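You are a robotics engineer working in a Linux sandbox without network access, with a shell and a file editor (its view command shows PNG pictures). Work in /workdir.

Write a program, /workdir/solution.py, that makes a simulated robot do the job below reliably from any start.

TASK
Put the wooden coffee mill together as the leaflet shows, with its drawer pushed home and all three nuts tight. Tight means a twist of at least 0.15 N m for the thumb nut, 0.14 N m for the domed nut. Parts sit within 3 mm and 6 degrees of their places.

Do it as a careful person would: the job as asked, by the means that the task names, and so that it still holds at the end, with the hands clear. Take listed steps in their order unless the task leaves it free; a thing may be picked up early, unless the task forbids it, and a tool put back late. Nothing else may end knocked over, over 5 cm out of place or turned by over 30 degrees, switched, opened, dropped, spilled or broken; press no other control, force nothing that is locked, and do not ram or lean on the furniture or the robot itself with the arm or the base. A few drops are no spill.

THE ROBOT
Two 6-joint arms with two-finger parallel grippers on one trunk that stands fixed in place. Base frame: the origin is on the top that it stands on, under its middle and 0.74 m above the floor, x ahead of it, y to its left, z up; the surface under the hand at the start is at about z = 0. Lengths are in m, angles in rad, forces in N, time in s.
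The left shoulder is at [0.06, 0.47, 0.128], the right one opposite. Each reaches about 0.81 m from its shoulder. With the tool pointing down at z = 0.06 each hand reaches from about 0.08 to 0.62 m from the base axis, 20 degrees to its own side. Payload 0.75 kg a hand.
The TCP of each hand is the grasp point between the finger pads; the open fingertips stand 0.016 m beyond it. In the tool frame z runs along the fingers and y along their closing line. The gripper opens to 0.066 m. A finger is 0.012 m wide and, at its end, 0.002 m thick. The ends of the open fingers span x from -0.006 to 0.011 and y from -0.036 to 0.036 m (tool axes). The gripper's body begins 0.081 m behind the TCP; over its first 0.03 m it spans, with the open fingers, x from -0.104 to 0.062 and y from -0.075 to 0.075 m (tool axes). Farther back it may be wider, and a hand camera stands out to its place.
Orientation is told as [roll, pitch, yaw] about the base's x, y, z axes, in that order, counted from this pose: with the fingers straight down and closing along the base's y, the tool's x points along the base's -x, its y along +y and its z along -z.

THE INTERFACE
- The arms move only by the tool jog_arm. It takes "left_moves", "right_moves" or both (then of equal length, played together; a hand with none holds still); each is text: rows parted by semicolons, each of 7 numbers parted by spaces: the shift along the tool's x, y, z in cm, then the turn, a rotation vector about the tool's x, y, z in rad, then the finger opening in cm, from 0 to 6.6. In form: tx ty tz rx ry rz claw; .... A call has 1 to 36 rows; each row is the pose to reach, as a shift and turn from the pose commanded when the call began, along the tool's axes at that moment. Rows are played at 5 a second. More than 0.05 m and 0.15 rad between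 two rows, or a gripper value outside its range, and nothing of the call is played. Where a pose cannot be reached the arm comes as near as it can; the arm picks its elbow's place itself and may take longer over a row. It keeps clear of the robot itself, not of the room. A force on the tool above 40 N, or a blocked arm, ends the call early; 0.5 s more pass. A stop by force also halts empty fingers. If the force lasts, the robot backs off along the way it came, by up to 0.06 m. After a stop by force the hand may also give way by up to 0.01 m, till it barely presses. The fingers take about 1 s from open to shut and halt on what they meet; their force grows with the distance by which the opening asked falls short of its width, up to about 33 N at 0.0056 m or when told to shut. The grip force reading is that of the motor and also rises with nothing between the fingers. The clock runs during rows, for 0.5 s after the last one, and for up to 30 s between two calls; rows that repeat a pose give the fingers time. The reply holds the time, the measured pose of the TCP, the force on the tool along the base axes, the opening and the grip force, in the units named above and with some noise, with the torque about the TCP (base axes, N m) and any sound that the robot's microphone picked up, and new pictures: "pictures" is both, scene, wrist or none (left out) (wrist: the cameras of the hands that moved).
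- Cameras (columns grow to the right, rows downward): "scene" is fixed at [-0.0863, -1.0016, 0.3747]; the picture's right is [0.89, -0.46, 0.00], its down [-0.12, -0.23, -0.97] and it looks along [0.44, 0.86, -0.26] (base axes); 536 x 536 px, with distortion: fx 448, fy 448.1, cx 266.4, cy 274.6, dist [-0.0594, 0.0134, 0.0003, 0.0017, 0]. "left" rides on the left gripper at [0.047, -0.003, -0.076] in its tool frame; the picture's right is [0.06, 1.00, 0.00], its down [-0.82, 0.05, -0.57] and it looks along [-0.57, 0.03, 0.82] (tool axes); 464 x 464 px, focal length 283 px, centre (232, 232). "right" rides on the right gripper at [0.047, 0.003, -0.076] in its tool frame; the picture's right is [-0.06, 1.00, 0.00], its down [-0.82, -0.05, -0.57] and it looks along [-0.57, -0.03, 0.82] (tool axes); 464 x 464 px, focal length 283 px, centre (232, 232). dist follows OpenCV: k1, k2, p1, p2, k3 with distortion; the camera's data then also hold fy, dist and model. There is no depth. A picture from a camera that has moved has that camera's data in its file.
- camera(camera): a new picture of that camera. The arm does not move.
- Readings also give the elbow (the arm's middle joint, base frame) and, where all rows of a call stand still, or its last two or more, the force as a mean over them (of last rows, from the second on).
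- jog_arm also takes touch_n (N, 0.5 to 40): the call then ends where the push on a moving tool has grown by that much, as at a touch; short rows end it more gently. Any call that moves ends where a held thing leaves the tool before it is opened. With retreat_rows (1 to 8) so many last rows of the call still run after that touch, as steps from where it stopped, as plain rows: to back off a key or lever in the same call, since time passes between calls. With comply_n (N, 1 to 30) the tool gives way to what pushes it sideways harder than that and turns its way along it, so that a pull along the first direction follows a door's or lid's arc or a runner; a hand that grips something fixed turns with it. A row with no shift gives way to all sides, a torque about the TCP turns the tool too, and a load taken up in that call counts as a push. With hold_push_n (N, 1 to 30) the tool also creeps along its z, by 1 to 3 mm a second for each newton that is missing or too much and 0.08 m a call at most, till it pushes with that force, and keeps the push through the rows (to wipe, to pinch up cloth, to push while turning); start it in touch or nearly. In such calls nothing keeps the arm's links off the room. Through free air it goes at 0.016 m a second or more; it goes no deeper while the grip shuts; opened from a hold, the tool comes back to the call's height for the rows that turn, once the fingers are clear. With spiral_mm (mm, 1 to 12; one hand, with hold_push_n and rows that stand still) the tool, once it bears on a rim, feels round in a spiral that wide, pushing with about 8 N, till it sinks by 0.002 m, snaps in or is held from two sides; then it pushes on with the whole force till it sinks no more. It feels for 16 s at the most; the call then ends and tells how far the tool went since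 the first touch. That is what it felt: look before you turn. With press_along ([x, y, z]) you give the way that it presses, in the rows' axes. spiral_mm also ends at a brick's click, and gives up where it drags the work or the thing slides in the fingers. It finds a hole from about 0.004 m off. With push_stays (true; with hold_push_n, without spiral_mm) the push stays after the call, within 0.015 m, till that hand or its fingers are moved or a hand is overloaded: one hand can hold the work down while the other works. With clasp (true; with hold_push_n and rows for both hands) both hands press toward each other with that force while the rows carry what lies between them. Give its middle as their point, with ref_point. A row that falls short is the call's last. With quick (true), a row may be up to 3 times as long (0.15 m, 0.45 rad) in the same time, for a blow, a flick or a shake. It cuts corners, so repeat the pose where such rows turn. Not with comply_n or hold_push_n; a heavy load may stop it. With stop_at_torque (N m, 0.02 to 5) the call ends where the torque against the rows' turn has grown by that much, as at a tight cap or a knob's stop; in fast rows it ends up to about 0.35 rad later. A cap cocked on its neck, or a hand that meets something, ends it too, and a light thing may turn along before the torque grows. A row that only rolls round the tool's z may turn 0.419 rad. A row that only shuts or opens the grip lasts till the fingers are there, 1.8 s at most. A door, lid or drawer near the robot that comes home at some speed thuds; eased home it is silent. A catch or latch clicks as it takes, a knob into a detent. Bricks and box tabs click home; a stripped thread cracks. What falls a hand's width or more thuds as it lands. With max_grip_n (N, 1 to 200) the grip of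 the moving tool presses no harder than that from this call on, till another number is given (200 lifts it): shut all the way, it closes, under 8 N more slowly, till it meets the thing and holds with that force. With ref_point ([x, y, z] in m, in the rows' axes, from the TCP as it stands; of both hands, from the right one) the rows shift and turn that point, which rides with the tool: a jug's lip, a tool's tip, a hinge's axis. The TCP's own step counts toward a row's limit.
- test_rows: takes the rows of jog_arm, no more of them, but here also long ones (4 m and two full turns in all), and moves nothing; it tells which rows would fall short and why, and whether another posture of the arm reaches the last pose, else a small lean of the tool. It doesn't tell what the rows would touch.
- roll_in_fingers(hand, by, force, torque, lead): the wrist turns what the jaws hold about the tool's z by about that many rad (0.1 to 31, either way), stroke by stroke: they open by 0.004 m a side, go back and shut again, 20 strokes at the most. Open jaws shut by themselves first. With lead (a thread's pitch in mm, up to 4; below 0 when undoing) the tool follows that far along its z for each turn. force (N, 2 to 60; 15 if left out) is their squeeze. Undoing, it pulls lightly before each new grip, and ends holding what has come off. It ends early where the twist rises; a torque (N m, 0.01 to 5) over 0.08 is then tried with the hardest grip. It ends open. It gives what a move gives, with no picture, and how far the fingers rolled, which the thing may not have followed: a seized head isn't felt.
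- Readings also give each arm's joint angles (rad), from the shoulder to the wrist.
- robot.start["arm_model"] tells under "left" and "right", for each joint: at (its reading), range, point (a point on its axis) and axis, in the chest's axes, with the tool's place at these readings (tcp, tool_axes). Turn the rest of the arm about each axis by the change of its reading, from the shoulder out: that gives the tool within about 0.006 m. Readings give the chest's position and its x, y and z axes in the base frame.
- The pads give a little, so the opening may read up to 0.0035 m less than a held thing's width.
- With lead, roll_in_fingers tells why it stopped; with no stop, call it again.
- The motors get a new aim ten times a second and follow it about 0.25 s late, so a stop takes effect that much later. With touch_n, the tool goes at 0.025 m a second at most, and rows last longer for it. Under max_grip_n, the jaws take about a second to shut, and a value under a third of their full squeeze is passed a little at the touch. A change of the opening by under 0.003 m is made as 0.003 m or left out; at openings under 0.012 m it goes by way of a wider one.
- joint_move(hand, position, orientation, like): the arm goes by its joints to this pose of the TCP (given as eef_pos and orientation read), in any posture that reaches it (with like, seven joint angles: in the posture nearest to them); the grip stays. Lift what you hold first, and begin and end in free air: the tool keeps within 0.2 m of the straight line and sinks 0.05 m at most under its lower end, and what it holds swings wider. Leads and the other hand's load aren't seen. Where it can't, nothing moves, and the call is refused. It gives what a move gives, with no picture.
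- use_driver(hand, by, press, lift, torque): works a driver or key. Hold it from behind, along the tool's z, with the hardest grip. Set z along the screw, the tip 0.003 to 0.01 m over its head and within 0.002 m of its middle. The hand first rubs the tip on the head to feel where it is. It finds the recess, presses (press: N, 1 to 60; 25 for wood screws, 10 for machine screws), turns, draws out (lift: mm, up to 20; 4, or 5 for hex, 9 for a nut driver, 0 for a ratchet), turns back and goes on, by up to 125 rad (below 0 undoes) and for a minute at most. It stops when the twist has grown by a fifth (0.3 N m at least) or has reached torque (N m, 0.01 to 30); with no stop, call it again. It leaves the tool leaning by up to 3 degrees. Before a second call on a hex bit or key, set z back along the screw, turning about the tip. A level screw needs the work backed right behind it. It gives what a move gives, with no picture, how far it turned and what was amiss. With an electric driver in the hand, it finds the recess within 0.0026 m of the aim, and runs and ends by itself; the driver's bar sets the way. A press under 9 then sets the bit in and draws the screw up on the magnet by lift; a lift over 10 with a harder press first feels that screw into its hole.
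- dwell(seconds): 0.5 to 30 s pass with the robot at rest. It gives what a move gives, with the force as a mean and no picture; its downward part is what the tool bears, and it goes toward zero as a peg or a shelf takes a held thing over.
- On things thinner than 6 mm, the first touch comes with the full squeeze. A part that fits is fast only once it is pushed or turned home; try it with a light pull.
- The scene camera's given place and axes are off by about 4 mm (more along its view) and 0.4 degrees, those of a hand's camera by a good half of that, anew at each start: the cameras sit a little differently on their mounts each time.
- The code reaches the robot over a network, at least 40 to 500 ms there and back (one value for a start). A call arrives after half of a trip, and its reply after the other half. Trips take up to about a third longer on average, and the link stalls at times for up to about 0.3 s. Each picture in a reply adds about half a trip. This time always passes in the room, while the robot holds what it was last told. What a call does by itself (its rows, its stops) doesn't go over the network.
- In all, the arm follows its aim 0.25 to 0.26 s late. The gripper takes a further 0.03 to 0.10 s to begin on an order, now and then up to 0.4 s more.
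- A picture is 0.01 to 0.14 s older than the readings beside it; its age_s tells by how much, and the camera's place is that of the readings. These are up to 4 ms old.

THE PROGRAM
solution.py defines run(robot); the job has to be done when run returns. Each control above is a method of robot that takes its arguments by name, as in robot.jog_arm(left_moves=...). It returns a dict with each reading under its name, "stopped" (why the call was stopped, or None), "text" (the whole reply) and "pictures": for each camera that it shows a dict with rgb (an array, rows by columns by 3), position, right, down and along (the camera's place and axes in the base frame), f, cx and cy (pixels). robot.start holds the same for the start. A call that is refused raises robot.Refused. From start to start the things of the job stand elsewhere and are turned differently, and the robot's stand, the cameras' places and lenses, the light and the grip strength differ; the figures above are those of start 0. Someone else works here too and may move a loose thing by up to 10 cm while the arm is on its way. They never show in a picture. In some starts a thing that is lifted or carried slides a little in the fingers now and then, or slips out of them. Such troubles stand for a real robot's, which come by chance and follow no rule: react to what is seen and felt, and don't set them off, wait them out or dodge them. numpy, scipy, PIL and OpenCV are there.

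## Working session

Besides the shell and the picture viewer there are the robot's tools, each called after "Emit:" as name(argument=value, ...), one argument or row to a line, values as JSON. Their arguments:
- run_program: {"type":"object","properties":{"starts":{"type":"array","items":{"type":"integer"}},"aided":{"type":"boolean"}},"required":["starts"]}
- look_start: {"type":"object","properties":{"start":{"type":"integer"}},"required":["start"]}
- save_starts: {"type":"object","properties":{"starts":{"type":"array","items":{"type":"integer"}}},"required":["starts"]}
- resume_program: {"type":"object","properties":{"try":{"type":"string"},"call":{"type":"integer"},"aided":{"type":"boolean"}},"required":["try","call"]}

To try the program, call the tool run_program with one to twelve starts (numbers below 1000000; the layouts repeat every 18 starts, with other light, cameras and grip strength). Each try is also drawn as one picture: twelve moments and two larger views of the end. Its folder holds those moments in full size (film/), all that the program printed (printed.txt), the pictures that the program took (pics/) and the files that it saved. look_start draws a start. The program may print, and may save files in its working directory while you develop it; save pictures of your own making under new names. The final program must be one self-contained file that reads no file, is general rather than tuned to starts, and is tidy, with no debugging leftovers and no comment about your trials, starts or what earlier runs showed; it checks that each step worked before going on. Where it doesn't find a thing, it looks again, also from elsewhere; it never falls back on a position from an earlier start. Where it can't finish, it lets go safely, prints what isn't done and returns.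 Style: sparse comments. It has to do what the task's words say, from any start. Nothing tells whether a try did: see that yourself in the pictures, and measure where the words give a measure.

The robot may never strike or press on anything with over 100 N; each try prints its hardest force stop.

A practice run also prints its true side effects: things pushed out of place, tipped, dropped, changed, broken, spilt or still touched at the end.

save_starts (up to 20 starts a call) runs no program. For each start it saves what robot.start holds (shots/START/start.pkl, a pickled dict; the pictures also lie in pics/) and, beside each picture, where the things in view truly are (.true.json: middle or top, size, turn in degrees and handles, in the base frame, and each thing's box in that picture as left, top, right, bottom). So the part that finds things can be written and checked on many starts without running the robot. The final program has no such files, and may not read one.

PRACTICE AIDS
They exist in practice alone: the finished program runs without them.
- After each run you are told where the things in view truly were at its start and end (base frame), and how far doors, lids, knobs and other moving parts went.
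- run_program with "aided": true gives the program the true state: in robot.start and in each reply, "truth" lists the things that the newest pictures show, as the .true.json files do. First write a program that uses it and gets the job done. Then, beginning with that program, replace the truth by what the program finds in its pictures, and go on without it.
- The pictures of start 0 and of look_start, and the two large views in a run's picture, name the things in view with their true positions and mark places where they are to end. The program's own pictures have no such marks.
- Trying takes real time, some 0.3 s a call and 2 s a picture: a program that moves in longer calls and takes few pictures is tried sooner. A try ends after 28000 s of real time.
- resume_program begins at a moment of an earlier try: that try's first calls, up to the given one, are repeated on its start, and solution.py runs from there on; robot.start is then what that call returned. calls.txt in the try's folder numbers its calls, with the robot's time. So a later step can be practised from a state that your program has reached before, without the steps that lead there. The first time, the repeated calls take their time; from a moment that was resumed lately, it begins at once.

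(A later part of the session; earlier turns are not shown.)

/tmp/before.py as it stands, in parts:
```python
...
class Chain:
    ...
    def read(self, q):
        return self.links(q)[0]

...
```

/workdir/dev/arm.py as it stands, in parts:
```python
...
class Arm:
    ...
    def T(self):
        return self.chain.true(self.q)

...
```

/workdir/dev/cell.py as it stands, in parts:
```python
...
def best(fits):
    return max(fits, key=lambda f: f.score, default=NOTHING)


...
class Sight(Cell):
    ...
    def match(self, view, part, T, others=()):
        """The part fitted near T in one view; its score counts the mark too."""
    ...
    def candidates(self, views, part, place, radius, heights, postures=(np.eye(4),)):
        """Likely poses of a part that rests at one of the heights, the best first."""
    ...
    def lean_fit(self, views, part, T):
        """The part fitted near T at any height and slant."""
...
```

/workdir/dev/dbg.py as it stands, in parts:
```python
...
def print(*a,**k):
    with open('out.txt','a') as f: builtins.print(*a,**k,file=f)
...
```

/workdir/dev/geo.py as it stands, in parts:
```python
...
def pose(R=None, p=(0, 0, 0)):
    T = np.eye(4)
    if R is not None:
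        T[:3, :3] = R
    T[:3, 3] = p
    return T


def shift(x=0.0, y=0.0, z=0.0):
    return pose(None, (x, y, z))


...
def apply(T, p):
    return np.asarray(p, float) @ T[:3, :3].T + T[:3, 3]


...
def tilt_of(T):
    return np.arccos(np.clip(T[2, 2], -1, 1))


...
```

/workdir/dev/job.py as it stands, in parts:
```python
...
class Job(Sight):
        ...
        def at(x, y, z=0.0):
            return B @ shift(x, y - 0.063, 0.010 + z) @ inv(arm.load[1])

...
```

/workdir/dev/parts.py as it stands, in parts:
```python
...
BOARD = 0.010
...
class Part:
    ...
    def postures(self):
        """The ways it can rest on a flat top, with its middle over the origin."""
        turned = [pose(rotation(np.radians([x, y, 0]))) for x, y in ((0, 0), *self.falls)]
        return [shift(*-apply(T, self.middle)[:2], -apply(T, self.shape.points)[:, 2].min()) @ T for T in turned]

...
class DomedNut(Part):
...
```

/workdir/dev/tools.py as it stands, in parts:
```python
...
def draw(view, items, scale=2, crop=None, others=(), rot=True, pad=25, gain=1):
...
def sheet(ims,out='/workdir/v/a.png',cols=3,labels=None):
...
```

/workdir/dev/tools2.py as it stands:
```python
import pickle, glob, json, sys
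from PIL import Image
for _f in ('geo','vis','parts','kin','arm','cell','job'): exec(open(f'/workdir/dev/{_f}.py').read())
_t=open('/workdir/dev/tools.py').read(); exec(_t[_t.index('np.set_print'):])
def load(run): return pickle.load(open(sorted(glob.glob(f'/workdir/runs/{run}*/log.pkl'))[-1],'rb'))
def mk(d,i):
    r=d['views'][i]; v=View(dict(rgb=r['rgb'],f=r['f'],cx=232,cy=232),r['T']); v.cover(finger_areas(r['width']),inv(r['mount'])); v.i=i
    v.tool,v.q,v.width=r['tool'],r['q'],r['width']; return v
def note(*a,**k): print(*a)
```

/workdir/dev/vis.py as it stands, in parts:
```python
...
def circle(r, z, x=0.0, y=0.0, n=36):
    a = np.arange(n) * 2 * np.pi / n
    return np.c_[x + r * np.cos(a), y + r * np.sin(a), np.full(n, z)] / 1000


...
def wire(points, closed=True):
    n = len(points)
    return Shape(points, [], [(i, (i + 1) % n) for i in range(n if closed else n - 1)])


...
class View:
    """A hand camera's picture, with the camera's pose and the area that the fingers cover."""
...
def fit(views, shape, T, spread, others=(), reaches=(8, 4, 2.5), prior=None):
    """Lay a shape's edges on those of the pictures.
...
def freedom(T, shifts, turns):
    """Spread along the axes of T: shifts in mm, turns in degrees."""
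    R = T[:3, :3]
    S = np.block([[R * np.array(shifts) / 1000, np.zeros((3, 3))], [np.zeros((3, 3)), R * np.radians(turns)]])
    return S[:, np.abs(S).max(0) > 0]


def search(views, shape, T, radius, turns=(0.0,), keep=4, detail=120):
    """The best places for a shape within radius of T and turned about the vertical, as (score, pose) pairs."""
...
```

View /workdir/v/a.png

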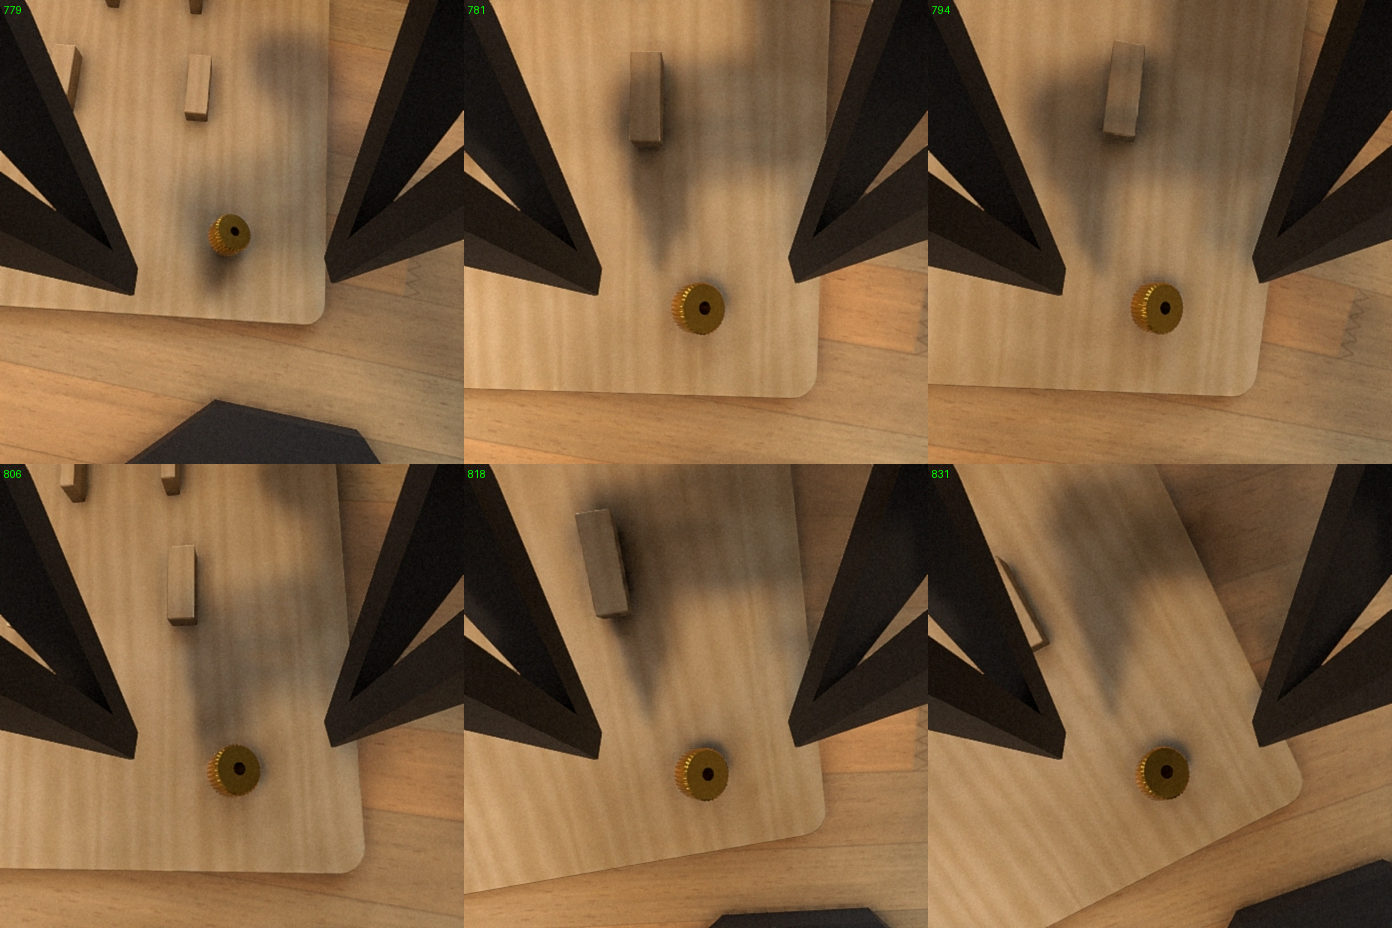

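```bash
cd /workdir; cat dev/vis.py; sed -n 1,172p dev/parts.py; sed -n 293,305p dev/parts.py; cat runs/071_start297/pics/781_right.json; cat dev/k12.py | head -40
```

```text
class Shape:
    """A triangle mesh with the edges that can show in a picture."""

    def __init__(self, points, faces, wires=()):
        self.points, self.faces, self.wires = np.array(points, float), np.array(faces, int).reshape(-1, 3), list(wires)
        a, b, c = self.points[self.faces].transpose(1, 0, 2)
        normals = np.cross(b - a, c - a)
        self.normals = normals / np.maximum(np.linalg.norm(normals, axis=1, keepdims=True), 1e-15)
        sides = {}
        for k, face in enumerate(self.faces.tolist()):
            for i in range(3):
                sides.setdefault(tuple(sorted((face[i], face[i - 1]))), []).append(k)
        pairs = [(e, f) for e, f in sides.items() if len(f) == 2]
        self.ends = np.array([e for e, _ in pairs] + self.wires, int).reshape(-1, 2)
        self.beside = np.array([f for _, f in pairs], int).reshape(-1, 2)
        self.crease = np.einsum('ij,ij->i', *self.normals[self.beside].transpose(1, 0, 2)) < 0.85

    def __add__(self, other):
        n = len(self.points)
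        return Shape(np.vstack([self.points, other.points]), np.vstack([self.faces, other.faces + n]),
                     self.wires + [(i + n, j + n) for i, j in other.wires])

    def at(self, T):
        return Shape(apply(T, self.points), self.faces, self.wires)

    def outline(self, eye):
        front = np.einsum('ij,ij->i', self.normals, eye - self.points[self.faces[:, 0]]) > 0
        a, b = front[self.beside].T
        return self.ends[np.r_[(a != b) | (self.crease & a), np.ones(len(self.wires), bool)]], front


def loft(rings, closed=False):
    """Skin over rings of points that run counter-clockwise, from the lowest ring up."""
    m, n = len(rings), len(rings[0])
    faces = []
    for k in range(m if closed else m - 1):
        lo, hi = k * n, (k + 1) % m * n
        for i in range(n):
            j = (i + 1) % n
            faces += [(lo + i, lo + j, hi + j), (lo + i, hi + j, hi + i)]
    points = np.vstack(rings)
    if not closed:
        points = np.vstack([points, rings[0].mean(0), rings[-1].mean(0)])
        for i in range(n):
            j = (i + 1) % n
            faces += [(m * n, j, i), (m * n + 1, (m - 1) * n + i, (m - 1) * n + j)]
    return Shape(points, faces)


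def circle(r, z, x=0.0, y=0.0, n=36):
    a = np.arange(n) * 2 * np.pi / n
    return np.c_[x + r * np.cos(a), y + r * np.sin(a), np.full(n, z)] / 1000


def oblong(x0, x1, y0, y1, z):
    return np.array([(x0, y0, z), (x1, y0, z), (x1, y1, z), (x0, y1, z)]) / 1000


def lathe(profile, x=0.0, y=0.0, closed=False, n=36):
    return loft([circle(r, z, x, y, n) for r, z in profile], closed)


def block(x0, x1, y0, y1, z0, z1):
    return loft([oblong(x0, x1, y0, y1, z) for z in (z0, z1)])


def slab(x0, x1, y0, y1, z0, z1, edge, corner=None):
    """A block with rounded edges and corners."""
    corner = edge + 0.1 if corner is None else corner
    a = (np.arange(16) % 4 / 3 + np.arange(16) // 4) * np.pi / 2
    centres = np.repeat([(x1 - corner, y1 - corner), (x0 + corner, y1 - corner),
                         (x0 + corner, y0 + corner), (x1 - corner, y0 + corner)], 4, 0)
    b = np.radians([0, 30, 60, 90])
    levels = [(edge * (1 - np.sin(t)), z0 + edge * (1 - np.cos(t))) for t in b]
    levels += [(edge * (1 - np.cos(t)), z1 - edge * (1 - np.sin(t))) for t in b]
    return loft([np.c_[centres + (corner - inset) * np.c_[np.cos(a), np.sin(a)], np.full(16, z)] / 1000
                 for inset, z in levels])


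def wire(points, closed=True):
    n = len(points)
    return Shape(points, [], [(i, (i + 1) % n) for i in range(n if closed else n - 1)])


def hidden(points, scene):
    """Which points (camera frame) lie behind a face of the (shape, pose in the camera frame) pairs."""
    out = np.zeros(len(points), bool)
    rays = points.astype(np.float32)
    reach = 1 - 0.0007 / np.linalg.norm(points, axis=1)
    for shape, T in scene:
        a, b, c = apply(T, shape.points)[shape.faces].transpose(1, 0, 2)
        volume = np.einsum('ij,ij->i', a, np.cross(b, c))
        front = volume < 0
        a, b, c, volume = a[front], b[front], c[front], volume[front]
        u, v, w = (rays @ np.cross(p, q).T.astype(np.float32) for p, q in ((a, b), (b, c), (c, a)))
        i, j = np.nonzero((u <= 0) & (v <= 0) & (w <= 0))
        near = volume[j] > (u[i, j] + v[i, j] + w[i, j]) * reach[i]
        out[i[near]] = True
    return out


class View:
    """A hand camera's picture, with the camera's pose and the area that the fingers cover."""

    def __init__(self, picture, T):
        self.rgb = np.asarray(picture['rgb'])
        self.image = cv2.GaussianBlur(self.rgb.astype(np.float32), (0, 0), 0.6)
        self.f, self.centre = picture['f'], np.array([picture['cx'], picture['cy']]) - 0.5
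        self.T = T
        self.covered = np.zeros(self.rgb.shape[:2], np.uint8)
        self.maps = None

    def pixels(self, points):
        return self.f * points[..., :2] / np.maximum(points[..., 2:], 1e-3) + self.centre

    def project(self, points):
        return self.pixels(apply(inv(self.T), points))

    def cover(self, areas, T):
        for points in areas:
            uv = np.clip(self.pixels(apply(T, points)), -3000, 3000)
            cv2.fillConvexPoly(self.covered, cv2.convexHull(np.round(uv).astype(np.int32)), 1)
        self.covered = cv2.dilate(self.covered, np.ones((7, 7), np.uint8))

    def edge_maps(self):
        """Edge strength in eight directions, spread by a few pixels."""
        if self.maps is None:
            gx, gy = (cv2.Sobel(self.image, cv2.CV_32F, *d) / 8 for d in ((1, 0), (0, 1)))
            floor = 8 + 0.25 * self.image.mean(2)
            maps = []
            for a in np.arange(8) * np.pi / 8:
                across, along = (np.linalg.norm(gx * np.cos(b) + gy * np.sin(b), axis=2) for b in (a, a + np.pi / 2))
                g = np.maximum(across - along, 0) ** 2
                g = (g / (g + floor)).astype(np.float32)
                g = cv2.GaussianBlur(cv2.dilate(g, np.ones((3, 3))), (0, 0), 1.2) - 0.5 * cv2.GaussianBlur(g, (0, 0), 6)
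                g[self.covered > 0] = 0.15
                maps.append(g)
            self.maps = maps
        return self.maps

    def free(self, uv):
        h, w = self.covered.shape
        u, v = np.round(uv).astype(int).T
        inside = (u > 2) & (v > 2) & (u < w - 3) & (v < h - 3)
        return inside & (self.covered[np.clip(v, 0, h - 1), np.clip(u, 0, w - 1)] == 0)

    def samples(self, shape, T, others=(), spacing=3.0, everywhere=False):
        """Visible edge points of a shape: their two mesh points and the share between them."""
        M = inv(self.T) @ T
        ends, _ = shape.outline(inv(M)[:3, 3])
        P = apply(M, shape.points)[ends]
        ahead = P[..., 2].min(1) > 0.02
        ends, P = ends[ahead], P[ahead]
        length = np.minimum(np.linalg.norm(np.diff(self.pixels(P), axis=1)[:, 0], axis=1), 1500)
        total = np.r_[0, np.cumsum(length)]
        s = np.arange(spacing / 2, total[-1], spacing)
        k = np.searchsorted(total, s, 'right') - 1
        t = (s - total[k]) / length[k]
        points = P[k, 0] + (P[k, 1] - P[k, 0]) * t[:, None]
        keep = np.nonzero(self.free(self.pixels(points)) | everywhere)[0]
        scene = [(shape, M)] + [(o, inv(self.T) @ To) for o, To in others]
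        keep = keep[~hidden(points[keep], scene)]
        return ends[k[keep]], t[keep]

    def trace(self, points, ends, t):
        """World points, pixels and edge normals of samples."""
        a, b = points[ends].transpose(1, 0, 2)
        P = a + (b - a) * t[:, None]
        d = self.project(b) - self.project(a)
        d /= np.maximum(np.linalg.norm(d, axis=1, keepdims=True), 1e-9)
        return P, self.project(P), np.c_[-d[:, 1], d[:, 0]]

    def edges(self, uv, normals, reach):
        """Offsets and strengths of the colour edges along each normal."""
        s = np.arange(-reach - 1.5, reach + 1.6, 0.5)
        line = uv[:, None] + normals[:, None] * s[None, :, None]
        along = np.c_[normals[:, 1], -normals[:, 0]][:, None]
        colour = sum(cv2.remap(self.image, (line + k * along).astype(np.float32), None, cv2.INTER_CUBIC,
                               borderMode=cv2.BORDER_REPLICATE) for k in (-1.3, 0, 1.3)) / 3
        step = colour[:, 2:] - colour[:, :-2]
        grey = step.mean(2, keepdims=True)
        g = np.sqrt(grey[..., 0] ** 2 + 3 * ((step - grey) ** 2).sum(2))
        left, mid, right = g[:, :-2], g[:, 1:-1], g[:, 2:]
        peak = (mid >= left) & (mid > right) & self.free(line[:, 2:-2].reshape(-1, 2)).reshape(mid.shape)
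        offset = s[2:-2] + 0.25 * (left - right) / np.minimum(left + right - 2 * mid, -1e-6)
        floor = 8 + 0.25 * colour[:, 2:-2].mean(2)
        return offset, np.where(peak, mid ** 2 / (mid ** 2 + floor), 0)

    def jacobian(self, P, normals, pivot):
        """Pixel motion along the normals for a shift and a turn about pivot, in world axes."""
        C = apply(inv(self.T), P)
        g = np.c_[normals, -(normals * C[:, :2]).sum(1) / C[:, 2]] * (self.f / C[:, 2:]) @ self.T[:3, :3].T
        return np.c_[g, np.cross(P - pivot, g)]


def pick_edges(offset, strength, predicted, sigma):
    r = offset - predicted[:, None]
    w = strength * np.exp(-0.5 * (r / sigma) ** 2)
    k = w.argmax(1)
    rows = np.arange(len(k))
    return offset[rows, k], w[rows, k]


class Fit:
    def __init__(self, T, score, count, covariance=None):
        self.T, self.score, self.count, self.covariance = T, score, count, covariance


def fit(views, shape, T, spread, others=(), reaches=(8, 4, 2.5), prior=None):
    """Lay a shape's edges on those of the pictures.

    spread: 6 x k matrix, the one-sigma shifts and turns (world axes, about T's origin) that the pose may take.
    """
    prior = T if prior is None else prior
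    x = np.linalg.lstsq(spread, difference(T, prior), rcond=None)[0]
    H, score, count = np.eye(len(x)), 0.0, 0
    for reach in reaches:
        T = moved(prior, spread @ x)
        parts = []
        for view in views:
            P, uv, normals = view.trace(apply(T, shape.points), *view.samples(shape, T, others))
            if len(P):
                parts.append((*view.edges(uv, normals, reach), view.jacobian(P, normals, T[:3, 3]) @ spread))
        if not parts:
            return Fit(T, 0.0, 0, spread @ spread.T)
        offset, strength, J = (np.vstack(p) for p in zip(*parts))
        dx = np.zeros(len(x))
        for sigma in np.geomspace(reach * 0.6, max(0.6, reach * 0.2), 7):
            target, w = pick_edges(offset, strength, J @ dx, sigma)
            w = w / (4 * sigma ** 2)
            H = (J.T * w) @ J + np.eye(len(x))
            dx = np.linalg.solve(H, (J.T * w) @ target - x)
        x = x + dx
        score, count = pick_edges(offset, strength, J @ dx, 0.8)[1].mean(), len(J)
    return Fit(moved(prior, spread @ x), score, count, spread @ np.linalg.inv(H) @ spread.T)


def freedom(T, shifts, turns):
    """Spread along the axes of T: shifts in mm, turns in degrees."""
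    R = T[:3, :3]
    S = np.block([[R * np.array(shifts) / 1000, np.zeros((3, 3))], [np.zeros((3, 3)), R * np.radians(turns)]])
    return S[:, np.abs(S).max(0) > 0]


def search(views, shape, T, radius, turns=(0.0,), keep=4, detail=120):
    """The best places for a shape within radius of T and turned about the vertical, as (score, pose) pairs."""
    step = 2.5 * min(norm(T[:3, 3] - view.T[:3, 3]) / view.f for view in views)
    line = np.arange(-int(radius / step), int(radius / step) + 1) * step
    grid = np.stack([*np.meshgrid(line, line), np.zeros((len(line),) * 2)], -1).reshape(-1, 3)
    found = []
    for turn in turns:
        Tt = moved(T, np.array([0, 0, 0, 0, 0, turn]))
        scores = np.zeros((len(line),) * 2, np.float32)
        for view in views:
            P, _, normals = view.trace(apply(Tt, shape.points), *view.samples(shape, Tt, everywhere=True))
            if len(P) < 10:
                continue
            maps = view.edge_maps()
            some = np.linspace(0, len(P) - 1, min(len(P), detail)).astype(int)
            bins = np.round(np.arctan2(*normals[some].T[::-1]) * 8 / np.pi).astype(int) % 8
            K = np.array([[view.f, 0, view.centre[0]], [0, view.f, view.centre[1]], [0, 0, 1]])
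            warp, seen = np.c_[K @ view.T[:2, :3].T * step, np.zeros(3)], np.zeros_like(scores)
            for direction, corner in zip(bins, apply(inv(view.T), P[some] + grid[0]) @ K.T):
                warp[:, 2] = corner
                seen += cv2.warpPerspective(maps[direction], warp, seen.shape, flags=cv2.WARP_INVERSE_MAP,
                                            borderValue=0.15)
            seen /= len(some)
            scores += seen if len(views) == 1 else 0.5 * (seen + cv2.dilate(seen, np.ones((3, 3))))
        peaks = np.nonzero((scores == cv2.dilate(scores, np.ones((7, 7)))).ravel())[0]
        for k in peaks[np.argsort(-scores.ravel()[peaks])[:keep]]:
            found.append((scores.ravel()[k] / len(views), shift(*grid[k]) @ Tt))
    return sorted(found, key=lambda f: -f[0])[:keep]


def spread_of(covariance):
    values, vectors = np.linalg.eigh(covariance)
    return vectors * np.sqrt(np.maximum(values, 1e-14))


def about(spread, T, pivot):
    """A spread whose turns go about pivot, told about the origin of T."""
    return np.vstack([spread[:3] + np.cross(spread[3:].T, T[:3, 3] - pivot).T, spread[3:]])


# Shapes are in mm, with the origin at the middle of the underside. The mill's drawer side is -y.
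def prism(half_x, half_y, z0, z1, x=0.0, y=0.0, corner=0.0):
    return np.array([x, y, (z0 + z1) / 2, half_x, half_y, (z1 - z0) / 2, corner]) / 1000


def drum(r, z0, z1, x=0.0, y=0.0):
    return prism(r, r, z0, z1, x, y, r)


def distance(points, solid):
    d = np.abs(points - solid[:3]) - solid[3:6]
    flat = d[:, :2] + solid[6]
    flat = np.linalg.norm(np.maximum(flat, 0), axis=1) + np.minimum(flat.max(1), 0) - solid[6]
    d = np.c_[flat, d[:, 2]]
    return np.linalg.norm(np.maximum(d, 0), axis=1) + np.minimum(d.max(1), 0)


def cloud(solids, step=0.008):
    """Points on the skins of solids."""
    points = []
    for s in solids:
        grid = np.stack(np.meshgrid(*[np.linspace(-h, h, int(2 * h / step) + 2) for h in s[3:6]]), -1).reshape(-1, 3)
        grid = grid[(np.abs(grid) > s[3:6] - 1e-6).any(1)]
        if s[6]:
            grid[:, :2] *= np.minimum(1, s[6] / np.maximum(np.linalg.norm(grid[:, :2], axis=1, keepdims=True), 1e-9))
        points.append(grid + s[:3])
    return np.vstack(points)


def pinch(x, y, z, yaw, lean=0.0):
    """Tool pose with the pads at x, y and the lowest corner of the fingertips at height z (mm)."""
    T = tool_pose((0, 0, 0), yaw, lean)
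    pad, tips = apply(T, (2.5, 0, 11)), apply(T, [(9.7, 0, 15.7), (-1, 0, 15.7)])
    return shift(*np.array([x - pad[0], y - pad[1], z - tips[:, 2].min()]) / 1000) @ T


OPEN = 0.066
PADS = shift(0.0025, 0, 0.011)
BOARD = 0.010
YAWS = np.radians(np.arange(0, 360, 15))
LEANS = np.radians([0, 10, 20, 30])
ALL_ROUND = np.radians(np.arange(-180, 180, 10))
FROM_ABOVE = ALL_ROUND[np.abs(ALL_ROUND) < 0.9]
FROM_BELOW = ALL_ROUND[np.abs(ALL_ROUND) > 1.5]
ACROSS = [spin(yaw) for yaw in YAWS]
ENDWISE = [pose(rotation((side * np.pi / 2, 0, 0))) for side in (1, -1)]
CAMERA_TILT = 0.607
HAND = cloud([prism(32.5, 75, -100, -67, -2.5), prism(16, 14, -100, -66, 46), prism(35, 23, -150, -95, -70),
              drum(32, -230, -100)], 0.011)


def finger_points():
    rings = []
    for s in np.r_[0, 4, 8:64:7]:
        corners = oblong(-1 - 0.364 * s, 9.7 + 0.2 * s, 0.1 * s, 2 + 0.44 * s, 15.7 - s)
        rings += [np.linspace(a, b, int(norm(b - a) / 0.007) + 1, endpoint=False)
                  for a, b in zip(corners, np.roll(corners, 1, 0))]
    return np.vstack(rings + [cloud([prism(28, 16, -67, -50, 4, 20)], 0.009)])


def hand_points(width, finger=finger_points()):
    finger = finger + (0, width / 2, 0)
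    return np.vstack([HAND, finger, finger * (1, -1, 1)])


def finger_areas(width):
    """Convex sets of points, in the tool frame, that hold the fingers."""
    blade = [(9.7, -0.3, 15), (-0.9, -0.2, 15.2), (-25, 6.3, -51), (9.7, 2.5, 15), (23, 30, -48), (0, 30, -60)]
    root = [(31.7, 4.5, -50), (32.5, 25, -50), (32, 60, -52), (20, 6, -66), (20, 60, -66)]
    return [(np.array(p) + (0, width * 500, 0)) * (1, side, 1) / 1000 for p in (blade, root) for side in (1, -1)]


def finger_edges(width):
    lines = [[(9.69, -0.06, 15.67), (-1.04, -0.13, 15.54), (-23.1, 6.09, -45)], [(8.45, 1.23, 17), (16.89, 19.8, -25)],
             [(-14.34, 6.52, -48), (2.51, 1.79, -1.81), (5.39, 3.31, -17)]]
    return total(wire((np.array(line) + (0, width * 500, 0)) * (1, side, 1) / 1000, False)
                 for line in lines for side in (1, -1))


def straddles(centre, width, frames, leans=ALL_ROUND):
    """(Tool pose, width) pairs for pads that close on centre (mm) along the y axes of the frames."""
    return [(shift(*np.divide(centre, 1000)) @ frame @ tool_pose((0, 0, 0), 0, lean) @ inv(PADS), width / 1000)
            for frame in frames for lean in leans]


def total(shapes):
    shapes = list(shapes)
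    return sum(shapes[1:], shapes[0])


def square(half, z):
    return oblong(-half, half, -half, half, z)


class Part:
    """A piece of the mill. T is its pose, once seen, and seat its place in the frame of the box.

    mark is the detail that tells it from its look-alikes, period the turn that leaves it looking the same
    (0 if round), entries the heights over the seat where it first meets the mill, droop how far it hangs
    there until it is clamped, and dip how far it may swing down in the fingers. falls are the turns
    (degrees about x and y) at which it can lie, holds the ways to take it for turning it over, and goal
    the tilt at which it is best left then. A reversible part looks the same upside down.
    """
    name, shape, mark, solids = '', None, None, []
    hand, width, gap, rest, period = 'right', 0.0, 0.016, BOARD, 0.0
    seat, entries, thread, pitch, keyed = np.eye(4), (), 0.0, 0.001, False
    falls, holds, goal, reversible, droop, dip = (), [], 0.0, False, 0.0, 0.0

    def __init__(self):
        self.T, self.origin = None, None
        self.mounted = self.tight = self.astray = False
        self.to_turn, self.misses = 0.0, []
        self.points = cloud(self.solids)
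        self.middle = (self.shape.points.min(0) + self.shape.points.max(0)) / 2
        self.radius = np.linalg.norm(self.shape.points - self.middle, axis=1).max()

    def postures(self):
        """The ways it can rest on a flat top, with its middle over the origin."""
        turned = [pose(rotation(np.radians([x, y, 0]))) for x, y in ((0, 0), *self.falls)]
        return [shift(*-apply(T, self.middle)[:2], -apply(T, self.shape.points)[:, 2].min()) @ T for T in turned]

    def reverse(self):
        self.T = self.T @ shift(*self.middle) @ pose(rotation((np.pi, 0, 0))) @ shift(*-self.middle)

    def turns(self, step):
        return np.arange(0, (self.period or step) - 1e-6, step)

    def seats(self):
        return [self.seat @ spin(a) for a in (np.arange(0, 6.28, self.period) if self.period else YAWS)]

    def seated(self, off):
        """Whether it is in its place, given its pose in the frame of its seat."""
        return (norm(off[:2, 3]) < 0.003 and abs(off[2, 3]) < 0.003 + 0.035 * self.droop
                and tilt_of(off) < 0.12 + self.droop)

    def engaged(self, off):
        """Whether it is so far on that the step goes on without taking it up again."""
        if self.thread:
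            return norm(off[:2, 3]) < 0.003 and abs(off[2, 3]) < self.thread + 0.003 and tilt_of(off) < 0.2
        return self.seated(off)

    def overlaps(self, T, other, U):
        points = apply(inv(U) @ T, self.points)
        return min(distance(points, solid).min() for solid in other.solids) < -0.002


class Box(Part):
    name, width, rest, period = 'box', 0.042, 0.0, 2 * np.pi
    shape = (slab(-66, 66, -67, 67, 0, 10, 2.7) + block(-54.8, 54.8, -54.8, 54.8, 10, 85)
             + block(-62.9, 62.9, -62.9, 62.9, 85, 95) + wire(circle(20.7, 95))
             + total(lathe([(6.9, 95), (6.9, 134), (2.9, 134), (2.9, 152), (2, 153)], x, n=24) for x in (-50, 50))
             + wire(np.array([(-37.1, -55, 10), (-37.1, -55, 48.2), (37.1, -55, 48.2), (37.1, -55, 10)]) / 1000, False))
    solids = [prism(66, 67, 0, 10), prism(55, 55, 10, 85), prism(63, 63, 85, 95),
              drum(7, 95, 134, -50), drum(7, 95, 134, 50), drum(3, 134, 153, -50), drum(3, 134, 153, 50)]

    def grasps(self):
        return [(pinch(0, y, 86.5, yaw), 0) for y in (-41.5, 41.5) for yaw in (0, np.pi)]


class LeftBoard(Part):
    shape = slab(-130, 130, -130, 130, 0, 10, 1, 12)
    solids = [prism(130, 130, 0, 10), drum(10, 10, 24, 20, 60)]


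class RightBoard(Part):
    shape = slab(-120, 120, -130, 130, 0, 10, 1, 12)
    solids = [prism(120, 130, 0, 10), prism(4, 15, 10, 22, -25, 90), prism(4, 15, 10, 22, 25, 90),
              prism(6, 20, 10, 20, -50, 12), prism(6, 20, 10, 20, 35, 12)]


class DomedNut(Part):
    name, width = 'domed nut', 0.022
    mark = lathe([(9.2, 11), (8.6, 13.6), (6.9, 16.3), (4, 18.3), (1, 19)])
    shape = lathe([(11, 0), (11, 10), (10, 11)]) + mark
    solids = [drum(11, 0, 19)]
    seat, entries, thread, pitch = shift(z=0.1694), (0.0106,), 0.0045, 0.00075
    shoulder, torque = 0.011, 0.14
    falls, holds = ((0, 90), (0, 123)), straddles((0, 0, 5.5), 22, ACROSS) + straddles((0, 0, 9.5), 19, ENDWISE)
    grasps = ThumbNut.grasps


{"position": [0.2944, -0.4105, 0.1474], "right": [-0.2033, 0.978, -0.0469], "down": [0.979, 0.2023, -0.0263], "along": [-0.0163, -0.0512, -0.9986], "f": 283.1, "cx": 232.0, "cy": 232.0, "age_s": 0.096}exec(open('/workdir/dev/tools2.py').read())
class S(Sight):
    def __init__(s): pass
    def around(s,T,skip=()): return []
d=load('066'); views=[mk(d,k) for k in(5,6,7)]; part=Shaft(); T0=d['shown'][5][1][0][1]; res=[]
for tilt in(72,76,80,84,88,92,96):
    part.falls=((0,tilt),); P=part.postures()[1]
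    pl=search(views,part.shape.at(P),shift(0.39,0.228,0.01),0.03,np.arange(0,6.28,0.11),keep=1,detail=60)
    T=pl[0][1]@P; j=S().judge(views,part,T)
    f=fit(views,part.shape,T,about(freedom(np.eye(4),(4,4,5),(10,10,10)),T,apply(T,part.middle)),(),(10,7,4,2.5)); j2=S().judge(views,part,f.T)
    print(tilt,'%.2f judge %.2f'%(pl[0][0],j.score),apply(T,part.middle)*1000,'fit %.2f %.2f'%(f.score,j2.score),np.degrees(tilt_of(f.T)).round(),apply(f.T,part.middle)*1000); res.append((j2.score,j2.T))
T=max(res,key=lambda r:r[0])[1]
sheet([draw(v,[(part.shape,X)],3,'auto',pad=12) for X in(T,T0) for v in views],cols=3)
```

```bash
cd /workdir; export OMP_NUM_THREADS=1; cat dev/tools2.py | head -40; cat > dev/k14.py <<'E'
exec(open('/workdir/dev/tools2.py').read())
import json
class S(Sight):
    def __init__(s): pass
    def around(s,T,skip=()): return []
def pic(run,n):
    f=glob.glob(f'/workdir/runs/{run}*/pics/{n:03d}_[lr]*.png')[0]; j=json.load(open(f[:-3]+'json'))
    j['rgb']=np.array(Image.open(f).convert('RGB'))
    R=Rot.from_matrix(np.array([j['right'],j['down'],j['along']]).T).as_matrix()
    return View(j,pose(R,j['position']))
if __name__=='__main__':
  part=DomedNut(); ims=[]
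  for n,uv in ((779,(229,234)),(781,(234,308)),(794,(229,308)),(806,(234,306)),(818,(238,310)),(831,(235,309)),(775,None),(777,None)):
    v=pic('071_start297',n)
    if uv is None: c=np.array([0.235,-0.43,0.02])
    else:
        ray=v.T[:3,:3]@np.r_[(463-np.array(uv)-v.centre)/v.f,1]; c=v.T[:3,3]+ray*(0.021-v.T[2,3])/ray[2]
    res=[]
    for tilt in (123,150,165,180):
        part.falls=((0,tilt),); P=part.postures()[1]
        pl=search([v],part.shape.at(P),shift(*c[:2],0.01),0.006 if uv else 0.04,np.arange(0,6.28,0.4),keep=3,detail=60)
        fs=[S().lean_fit([v],part,T@P) for _,T in pl]; f=best(fs)
        m=S().match(v,part,f.T); s=fit([v],part.shape,f.T,freedom(np.eye(4),(3,3,1.2),(.3,.3,5)),(),(5,3,2.5))
        k=fit([v],part.mark,s.T,freedom(f.T,(.2,.2,0),(0,0,0)),[(part.shape,s.T)],(2.5,))
        print(n,tilt,'-> tilt %.0f'%np.degrees(tilt_of(f.T)),'match %.2f shape %.2f (%d) mark %.2f (%d)'%(m.score,s.score,s.count,k.score,k.count)); res.append(m)
    ims.append(draw(v,[(part.shape,best(res).T)],5,'auto',pad=12))
  sheet(ims,cols=4)
E
python3 dev/k14.py
```

```text
import pickle, glob, json, sys
from PIL import Image
for _f in ('geo','vis','parts','kin','arm','cell','job'): exec(open(f'/workdir/dev/{_f}.py').read())
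_t=open('/workdir/dev/tools.py').read(); exec(_t[_t.index('np.set_print'):])
def load(run): return pickle.load(open(sorted(glob.glob(f'/workdir/runs/{run}*/log.pkl'))[-1],'rb'))
def mk(d,i):
    r=d['views'][i]; v=View(dict(rgb=r['rgb'],f=r['f'],cx=232,cy=232),r['T']); v.cover(finger_areas(r['width']),inv(r['mount'])); v.i=i
    v.tool,v.q,v.width=r['tool'],r['q'],r['width']; return v
def note(*a,**k): print(*a)
779 123 -> tilt 165 match 0.81 shape 0.82 (53) mark 0.00 (0)
779 150 -> tilt 147 match 0.82 shape 0.82 (66) mark 0.86 (5)
779 165 -> tilt 168 match 0.82 shape 0.82 (52) mark 0.00 (0)
779 180 -> tilt 175 match 0.81 shape 0.81 (52) mark 0.00 (0)
781 123 -> tilt 152 match 0.82 shape 0.82 (79) mark 0.00 (0)
781 150 -> tilt 147 match 0.80 shape 0.80 (78) mark 0.00 (0)
781 165 -> tilt 148 match 0.81 shape 0.81 (78) mark 0.00 (0)
781 180 -> tilt 166 match 0.74 shape 0.73 (62) mark 0.00 (0)
794 123 -> tilt 154 match 0.77 shape 0.77 (62) mark 0.00 (0)
794 150 -> tilt 153 match 0.83 shape 0.83 (78) mark 0.00 (0)
794 165 -> tilt 153 match 0.85 shape 0.85 (78) mark 0.00 (0)
794 180 -> tilt 164 match 0.77 shape 0.77 (64) mark 0.00 (0)
806 123 -> tilt 139 match 0.57 shape 0.57 (84) mark 0.90 (5)
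806 150 -> tilt 152 match 0.79 shape 0.79 (79) mark 0.00 (0)
806 165 -> tilt 146 match 0.76 shape 0.76 (78) mark 0.00 (0)
806 180 -> tilt 171 match 0.72 shape 0.71 (64) mark 0.00 (0)
818 123 -> tilt 152 match 0.80 shape 0.80 (80) mark 0.00 (0)
818 150 -> tilt 152 match 0.80 shape 0.80 (80) mark 0.00 (0)
818 165 -> tilt 152 match 0.81 shape 0.81 (80) mark 0.00 (0)
818 180 -> tilt 149 match 0.80 shape 0.80 (79) mark 0.00 (0)
831 123 -> tilt 156 match 0.70 shape 0.71 (62) mark 0.00 (0)
831 150 -> tilt 146 match 0.79 shape 0.79 (80) mark 0.00 (0)
831 165 -> tilt 147 match 0.80 shape 0.80 (79) mark 0.00 (0)
831 180 -> tilt 164 match 0.71 shape 0.70 (74) mark 0.00 (0)
775 123 -> tilt 147 match 0.74 shape 0.74 (50) mark 0.00 (0)
775 150 -> tilt 151 match 0.81 shape 0.81 (61) mark 0.00 (0)
775 165 -> tilt 152 match 0.82 shape 0.82 (61) mark 0.00 (0)
775 180 -> tilt 153 match 0.81 shape 0.81 (60) mark 0.00 (0)
777 123 -> tilt 123 match 0.65 shape 0.64 (65) mark 0.69 (6)
777 150 -> tilt 154 match 0.79 shape 0.73 (82) mark 0.92 (11)
777 165 -> tilt 154 match 0.79 shape 0.72 (81) mark 0.90 (12)
777 180 -> tilt 148 match 0.71 shape 0.71 (52) mark 0.00 (0)
```

View /workdir/v/a.png

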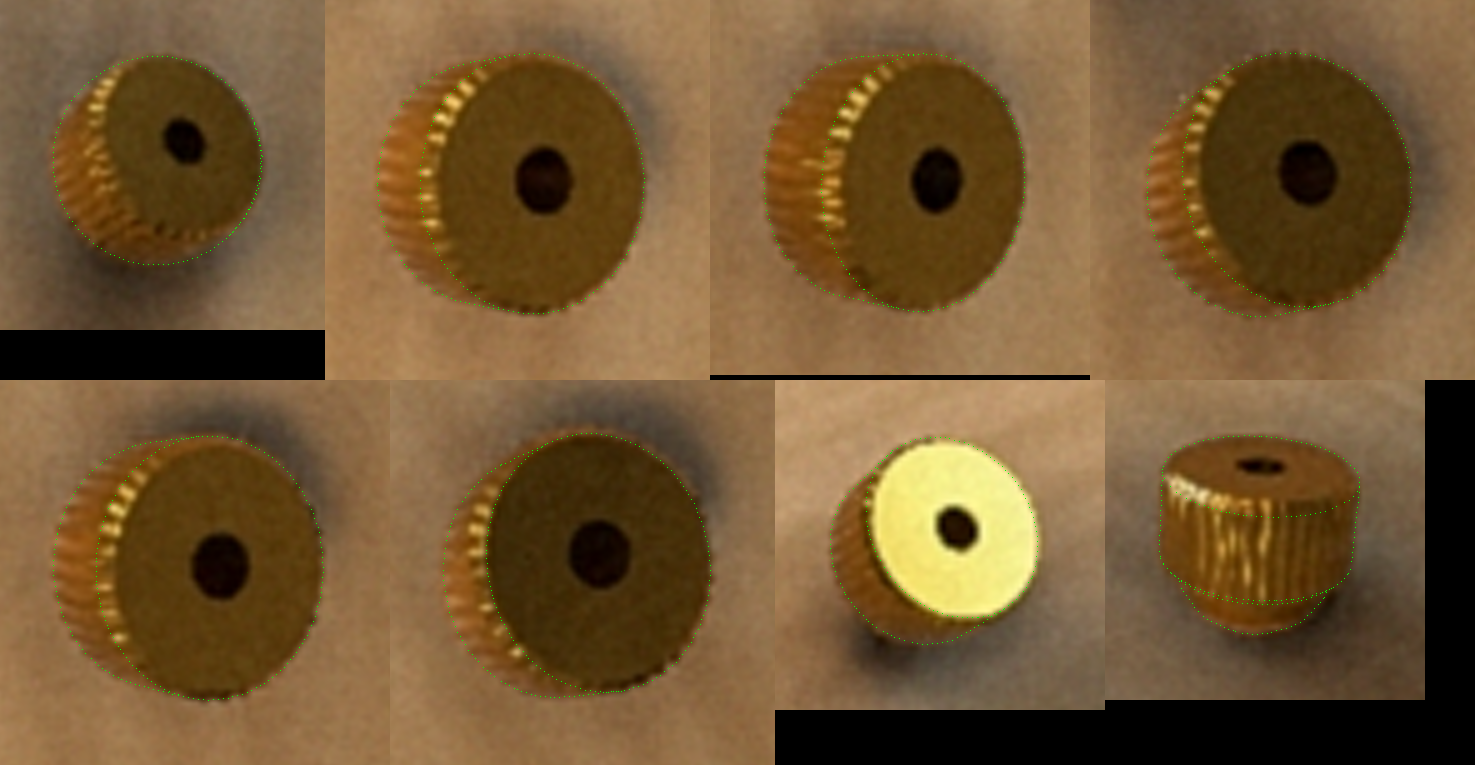

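```bash
cd /workdir; export OMP_NUM_THREADS=1; cat > dev/k15.py <<'E'
__name__='x'
exec(open('/workdir/dev/k14.py').read())
class S2(S):
    def vacant(s,part,T): return True
part=DomedNut(); base=DomedNut.shape
def single(v,c,r=0.04):
    part.falls=((0,150),); P=part.postures()[1]; part.shape=base
    pl=search([v],part.shape.at(P),shift(*c[:2],0.01),r,np.arange(0,6.28,0.4),keep=4,detail=60)
    return best(S().lean_fit([v],part,T@P) for _,T in pl)
C=np.array([0.285,-0.42,0.0205])
def aligned(n):
    v=pic('071_start297',n)
    if n in (781,794,806,818,831):
        ray=v.T[:3,:3]@np.r_[(463-np.array((234,308))-v.centre)/v.f,1]; c=v.T[:3,3]+ray*(0.021-v.T[2,3])/ray[2]; f=single(v,c,0.01)
    else:
        ray=v.T[:3,2]; c=v.T[:3,3]+ray*(0.021-v.T[2,3])/ray[2]; f=single(v,c)
    m=apply(f.T,part.middle); ray=m-v.T[:3,3]; m=v.T[:3,3]+ray*(C[2]-v.T[2,3])/ray[2]
    v.T=shift(*C-m)@v.T; return v
for ns,close in (((775,777,779),781),((788,790,792),794),((800,802,804),806),((812,814,816),818),((825,827,829),831)):
    views=[aligned(n) for n in ns]; cv=aligned(close)
    for label,falls,hole in (('old',((0,90),(0,123)),0),('150',((0,90),(0,123),(0,150)),0),('150+180+hole',((0,90),(0,123),(0,150),(0,180)),1),('150+hole',((0,90),(0,123),(0,150)),1)):
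        part.falls=falls; part.shape=base+wire(circle(2.65,0,n=18)) if hole else base
        s=S2(); found=s.candidates(views,part,C,0.02,{0.0,BOARD},part.postures())
        lean=best(s.lean_fit(views,part,f.T) for f in found[:3]); rest=best(found); f=lean if lean.score>rest.score+0.04 else rest
        m=best(s.match(cv,part,T) for _,T in search([cv],part.shape,f.T,0.012,(0,),keep=6))
        print(close,'%-13s'%label,'rest %.2f tilt %.0f, lean %.2f tilt %.0f'%(rest.score,np.degrees(tilt_of(rest.T)),lean.score,np.degrees(tilt_of(lean.T))),'axis',f.T[:3,2].round(2),'z %.1f'%(apply(f.T,part.middle)[2]*1000),'close %.2f'%m.score)
E
python3 dev/k15.py
```

```text
781 old           rest 0.53 tilt 123, lean 0.59 tilt 129 axis [ 0.76  0.15 -0.63] z 21.8 close 0.32
781 150           rest 0.65 tilt 150, lean 0.67 tilt 154 axis [-0.38  0.33 -0.87] z 19.6 close 0.75
781 150+180+hole  rest 0.65 tilt 150, lean 0.65 tilt 154 axis [-0.38  0.32 -0.87] z 19.6 close 0.72
781 150+hole      rest 0.65 tilt 150, lean 0.65 tilt 154 axis [-0.38  0.32 -0.87] z 19.6 close 0.72
794 old           rest 0.53 tilt 123, lean 0.52 tilt 148 axis [ 0.81 -0.23 -0.54] z 19.5 close 0.34
794 150           rest 0.65 tilt 150, lean 0.62 tilt 153 axis [-0.37  0.33 -0.87] z 19.6 close 0.81
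794 150+180+hole  rest 0.65 tilt 150, lean 0.63 tilt 153 axis [-0.37  0.33 -0.87] z 19.6 close 0.75
794 150+hole      rest 0.65 tilt 150, lean 0.63 tilt 153 axis [-0.37  0.33 -0.87] z 19.6 close 0.75
806 old           rest 0.58 tilt 123, lean 0.56 tilt 123 axis [ 0.84  0.02 -0.54] z 19.5 close 0.54
806 150           rest 0.66 tilt 150, lean 0.67 tilt 159 axis [-0.38  0.33 -0.87] z 19.6 close 0.71
806 150+180+hole  rest 0.67 tilt 150, lean 0.64 tilt 158 axis [-0.38  0.33 -0.87] z 19.6 close 0.69
806 150+hole      rest 0.67 tilt 150, lean 0.64 tilt 158 axis [-0.38  0.33 -0.87] z 19.6 close 0.69
818 old           rest 0.55 tilt 123, lean 0.52 tilt 148 axis [ 0.81 -0.22 -0.54] z 19.5 close 0.32
818 150           rest 0.68 tilt 150, lean 0.63 tilt 153 axis [-0.37  0.33 -0.87] z 19.6 close 0.73
818 150+180+hole  rest 0.68 tilt 150, lean 0.56 tilt 151 axis [-0.37  0.33 -0.87] z 19.6 close 0.69
818 150+hole      rest 0.68 tilt 150, lean 0.56 tilt 151 axis [-0.37  0.33 -0.87] z 19.6 close 0.69
831 old           rest 0.47 tilt 90, lean 0.48 tilt 112 axis [ 0.96 -0.27  0.  ] z 21.0 close 0.44
831 150           rest 0.66 tilt 150, lean 0.64 tilt 153 axis [-0.37  0.33 -0.87] z 19.6 close 0.67
831 150+180+hole  rest 0.67 tilt 150, lean 0.66 tilt 153 axis [-0.38  0.33 -0.87] z 19.6 close 0.67
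831 150+hole      rest 0.67 tilt 150, lean 0.66 tilt 153 axis [-0.38  0.33 -0.87] z 19.6 close 0.67
```

```bash
cd /workdir; export OMP_NUM_THREADS=1; grep -A1 "inspect domed" runs/*/out.txt | grep -v '^--' | sed 's/runs\///; s/out.txt//; s/mill box[^;]*; //' | cut -c1-170 | tail -70; cat dev/m7.py; nproc
```

```text
043_start110/:[547] inspect domed nut 3 0.37/0.38 194.0 tilt 90 [ 285. -382.   11.] <107 v105>
043_start110/-[555] scan domed nut [ 0.2462 -0.3428] 0.70 0.65 0.65 0.63 0.61
043_start110/:[561] inspect domed nut 3 0.66/0.65 332.0 tilt 0 [ 288. -392.   20.] <108 v112>
043_start110/-   TRUTH domed nut [325  54  20] 3/0
045_start135/:[1042] inspect domed nut 3 0.54/0.57 219.0 tilt 90 [ 287. -322.   21.] <160 v188>
045_start135/-   TRUTH domed nut [249 -87  21] -74/90
045_start135/:[1048] inspect domed nut 3 0.56/0.57 220.0 tilt 90 [ 287. -322.   21.] <161 v191>
045_start135/-   TRUTH domed nut [249 -87  21] -74/90
045_start135/:[1077] inspect domed nut 3 0.54/0.56 289.0 tilt 0 [ 291. -340.   20.] <165 v197>
045_start135/-   TRUTH domed nut [266 -91  20] -10/0
046_start136/:[1206] inspect domed nut 3 0.30/0.41 270.0 tilt 16 [251. -91. 173.] <201 v272>
046_start136/-[1214] scan domed nut [ 0.2381 -0.2557] 0.60 0.60 0.59 0.58 0.56
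046_start136/:[1220] inspect domed nut 3 0.59/0.62 283.0 tilt 0 [ 283. -213.   10.] <202 v279>
046_start136/-   TRUTH domed nut [88 92 10] 39/0
046_start136/:[1243] inspect domed nut 3 0.60/0.60 288.0 tilt 0 [ 291. -354.   20.] <206 v285>
046_start136/-   TRUTH domed nut [202 176  20] -8/0
046_start137/:[1044] inspect domed nut 3 0.65/0.65 341.0 tilt 0 [ 239. -387.   20.] <177 v281>
046_start137/-   TRUTH domed nut [340 -19  20] 0/0
046_start137/:[1070] inspect domed nut 3 0.64/0.64 307.0 tilt 0 [ 238. -387.   20.] <181 v287>
046_start137/-   TRUTH domed nut [340 -20  20] -5/0
DROP=dict(parts=None,seed=2,again=1)
def main(job,robot):
    if job.box.T is None: job.prepare(); snapshot(job,'cal')
    rng=np.random.default_rng(int(abs(job.box.T[0,3])*1e6)+DROP['seed']); dropped=[]
    _follow=Arm.follow
    def follow(self,path,*a,**k):
        if self.load and len(path)>9 and k.get('hold',2)==2 and not a and 'learn' not in k and dropped.count(self.load[0])<DROP['again'] and (DROP['parts'] is None or self.load[0].name in DROP['parts']):
            part,grip=self.load; dropped.append(part)
            aims=[b+self.lag(b,np.sign(b-a)) for a,b in zip(path,path[1:])]; aims=self.sweep(self.aim,aims[0],0.045)[1:-1]+aims
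            n=min(len(aims),31); k=int(rng.integers(n//4,n)); aims=(aims+aims[-1:]*5)[:k+5]; origin=inv(self.chain.read(self.aim)); w=self.width
            rows=[' '.join('%.4f'%v for v in np.r_[D[:3,3]*100,rotvec(D[:3,:3]),0 if i<k else min(6.6,w*100+1.5)]) for i,D in enumerate(origin@self.chain.read(q) for q in aims)]
            self.load=None; self.jog(rows,aims[-1]); self.forget(); part.T=self.T@grip; self.opening=min(OPEN,w+0.015)
            print('DROP',part.name,'row',k,'of',n,(self.chain.true(aims[k])@grip)[:3,3].round(3))
            raise Trouble('dropped')
        return _follow(self,path,*a,**k)
    Arm.follow=follow
    for k,part in enumerate(job.steps):
        if k<getattr(job,'done',0): continue
        job.complete(part); job.done=k+1
        snapshot(job,'done%d'%k)
    for arm in job.arms.values(): job.park(arm)
    tell('')
1
```

```bash
cd /workdir; export OMP_NUM_THREADS=1; cat > dev/k16.py <<'E'
exec(open('/workdir/dev/tools2.py').read())
class S(Sight):
    def __init__(s): pass
    def around(s,T,skip=()): return []
    def vacant(s,part,T): return True
part=DomedNut(); base=DomedNut.shape
for run,items in (('043_start110',((108,0),)),('045_start135',((160,90),(161,90),(165,0))),('046_start136',((202,0),(206,0))),('046_start137',((177,0),(181,0)))):
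    d=load(run)
    for k,true in items:
        i,it,_,_=d['shown'][k]; views=[mk(d,j) for j in (i,i+1,i+2)]; C=apply(it[0][1],part.middle); row=[]
        for label,falls,hole in (('old',((0,90),(0,123)),0),('150',((0,90),(0,123),(0,150)),0),('150+175+hole',((0,90),(0,123),(0,150),(0,175)),1)):
            part.falls=falls; part.shape=base+wire(circle(2.65,0,n=18)) if hole else base
            s=S(); found=s.candidates(views,part,C,0.02,{0.0,BOARD},part.postures())
            lean=best(s.lean_fit(views,part,f.T) for f in found[:3]); rest=best(found); f=lean if lean.score>rest.score+0.04 else rest
            wrong=best(g for g in found if tilt_of(g.T)>2.4)
            row.append('%s: %.2f tilt %3.0f (on dome %.2f)'%(label,f.score,np.degrees(tilt_of(f.T)),wrong.score))
        print(run,k,'true %2d |'%true,' | '.join(row))
E
python3 dev/k16.py
```

```text
043_start110 108 true  0 | old: 0.66 tilt   0 (on dome 0.00) | 150: 0.66 tilt   0 (on dome 0.55) | 150+175+hole: 0.66 tilt   0 (on dome 0.60)
045_start135 160 true 90 | old: 0.57 tilt  90 (on dome 0.00) | 150: 0.57 tilt  90 (on dome 0.55) | 150+175+hole: 0.57 tilt  90 (on dome 0.49)
045_start135 161 true 90 | old: 0.56 tilt  90 (on dome 0.00) | 150: 0.56 tilt  90 (on dome 0.52) | 150+175+hole: 0.56 tilt  90 (on dome 0.49)
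045_start135 165 true  0 | old: 0.55 tilt   0 (on dome 0.00) | 150: 0.68 tilt 176 (on dome 0.60) | 150+175+hole: 0.63 tilt 176 (on dome 0.59)
046_start136 202 true  0 | old: 0.59 tilt   0 (on dome 0.00) | 150: 0.59 tilt   0 (on dome 0.53) | 150+175+hole: 0.59 tilt   0 (on dome 0.50)
046_start136 206 true  0 | old: 0.61 tilt   0 (on dome 0.00) | 150: 0.65 tilt 178 (on dome 0.60) | 150+175+hole: 0.61 tilt   0 (on dome 0.60)
046_start137 177 true  0 | old: 0.65 tilt   0 (on dome 0.00) | 150: 0.75 tilt 178 (on dome 0.58) | 150+175+hole: 0.66 tilt 175 (on dome 0.66)
046_start137 181 true  0 | old: 0.64 tilt   0 (on dome 0.00) | 150: 0.75 tilt 178 (on dome 0.60) | 150+175+hole: 0.69 tilt 175 (on dome 0.69)
```

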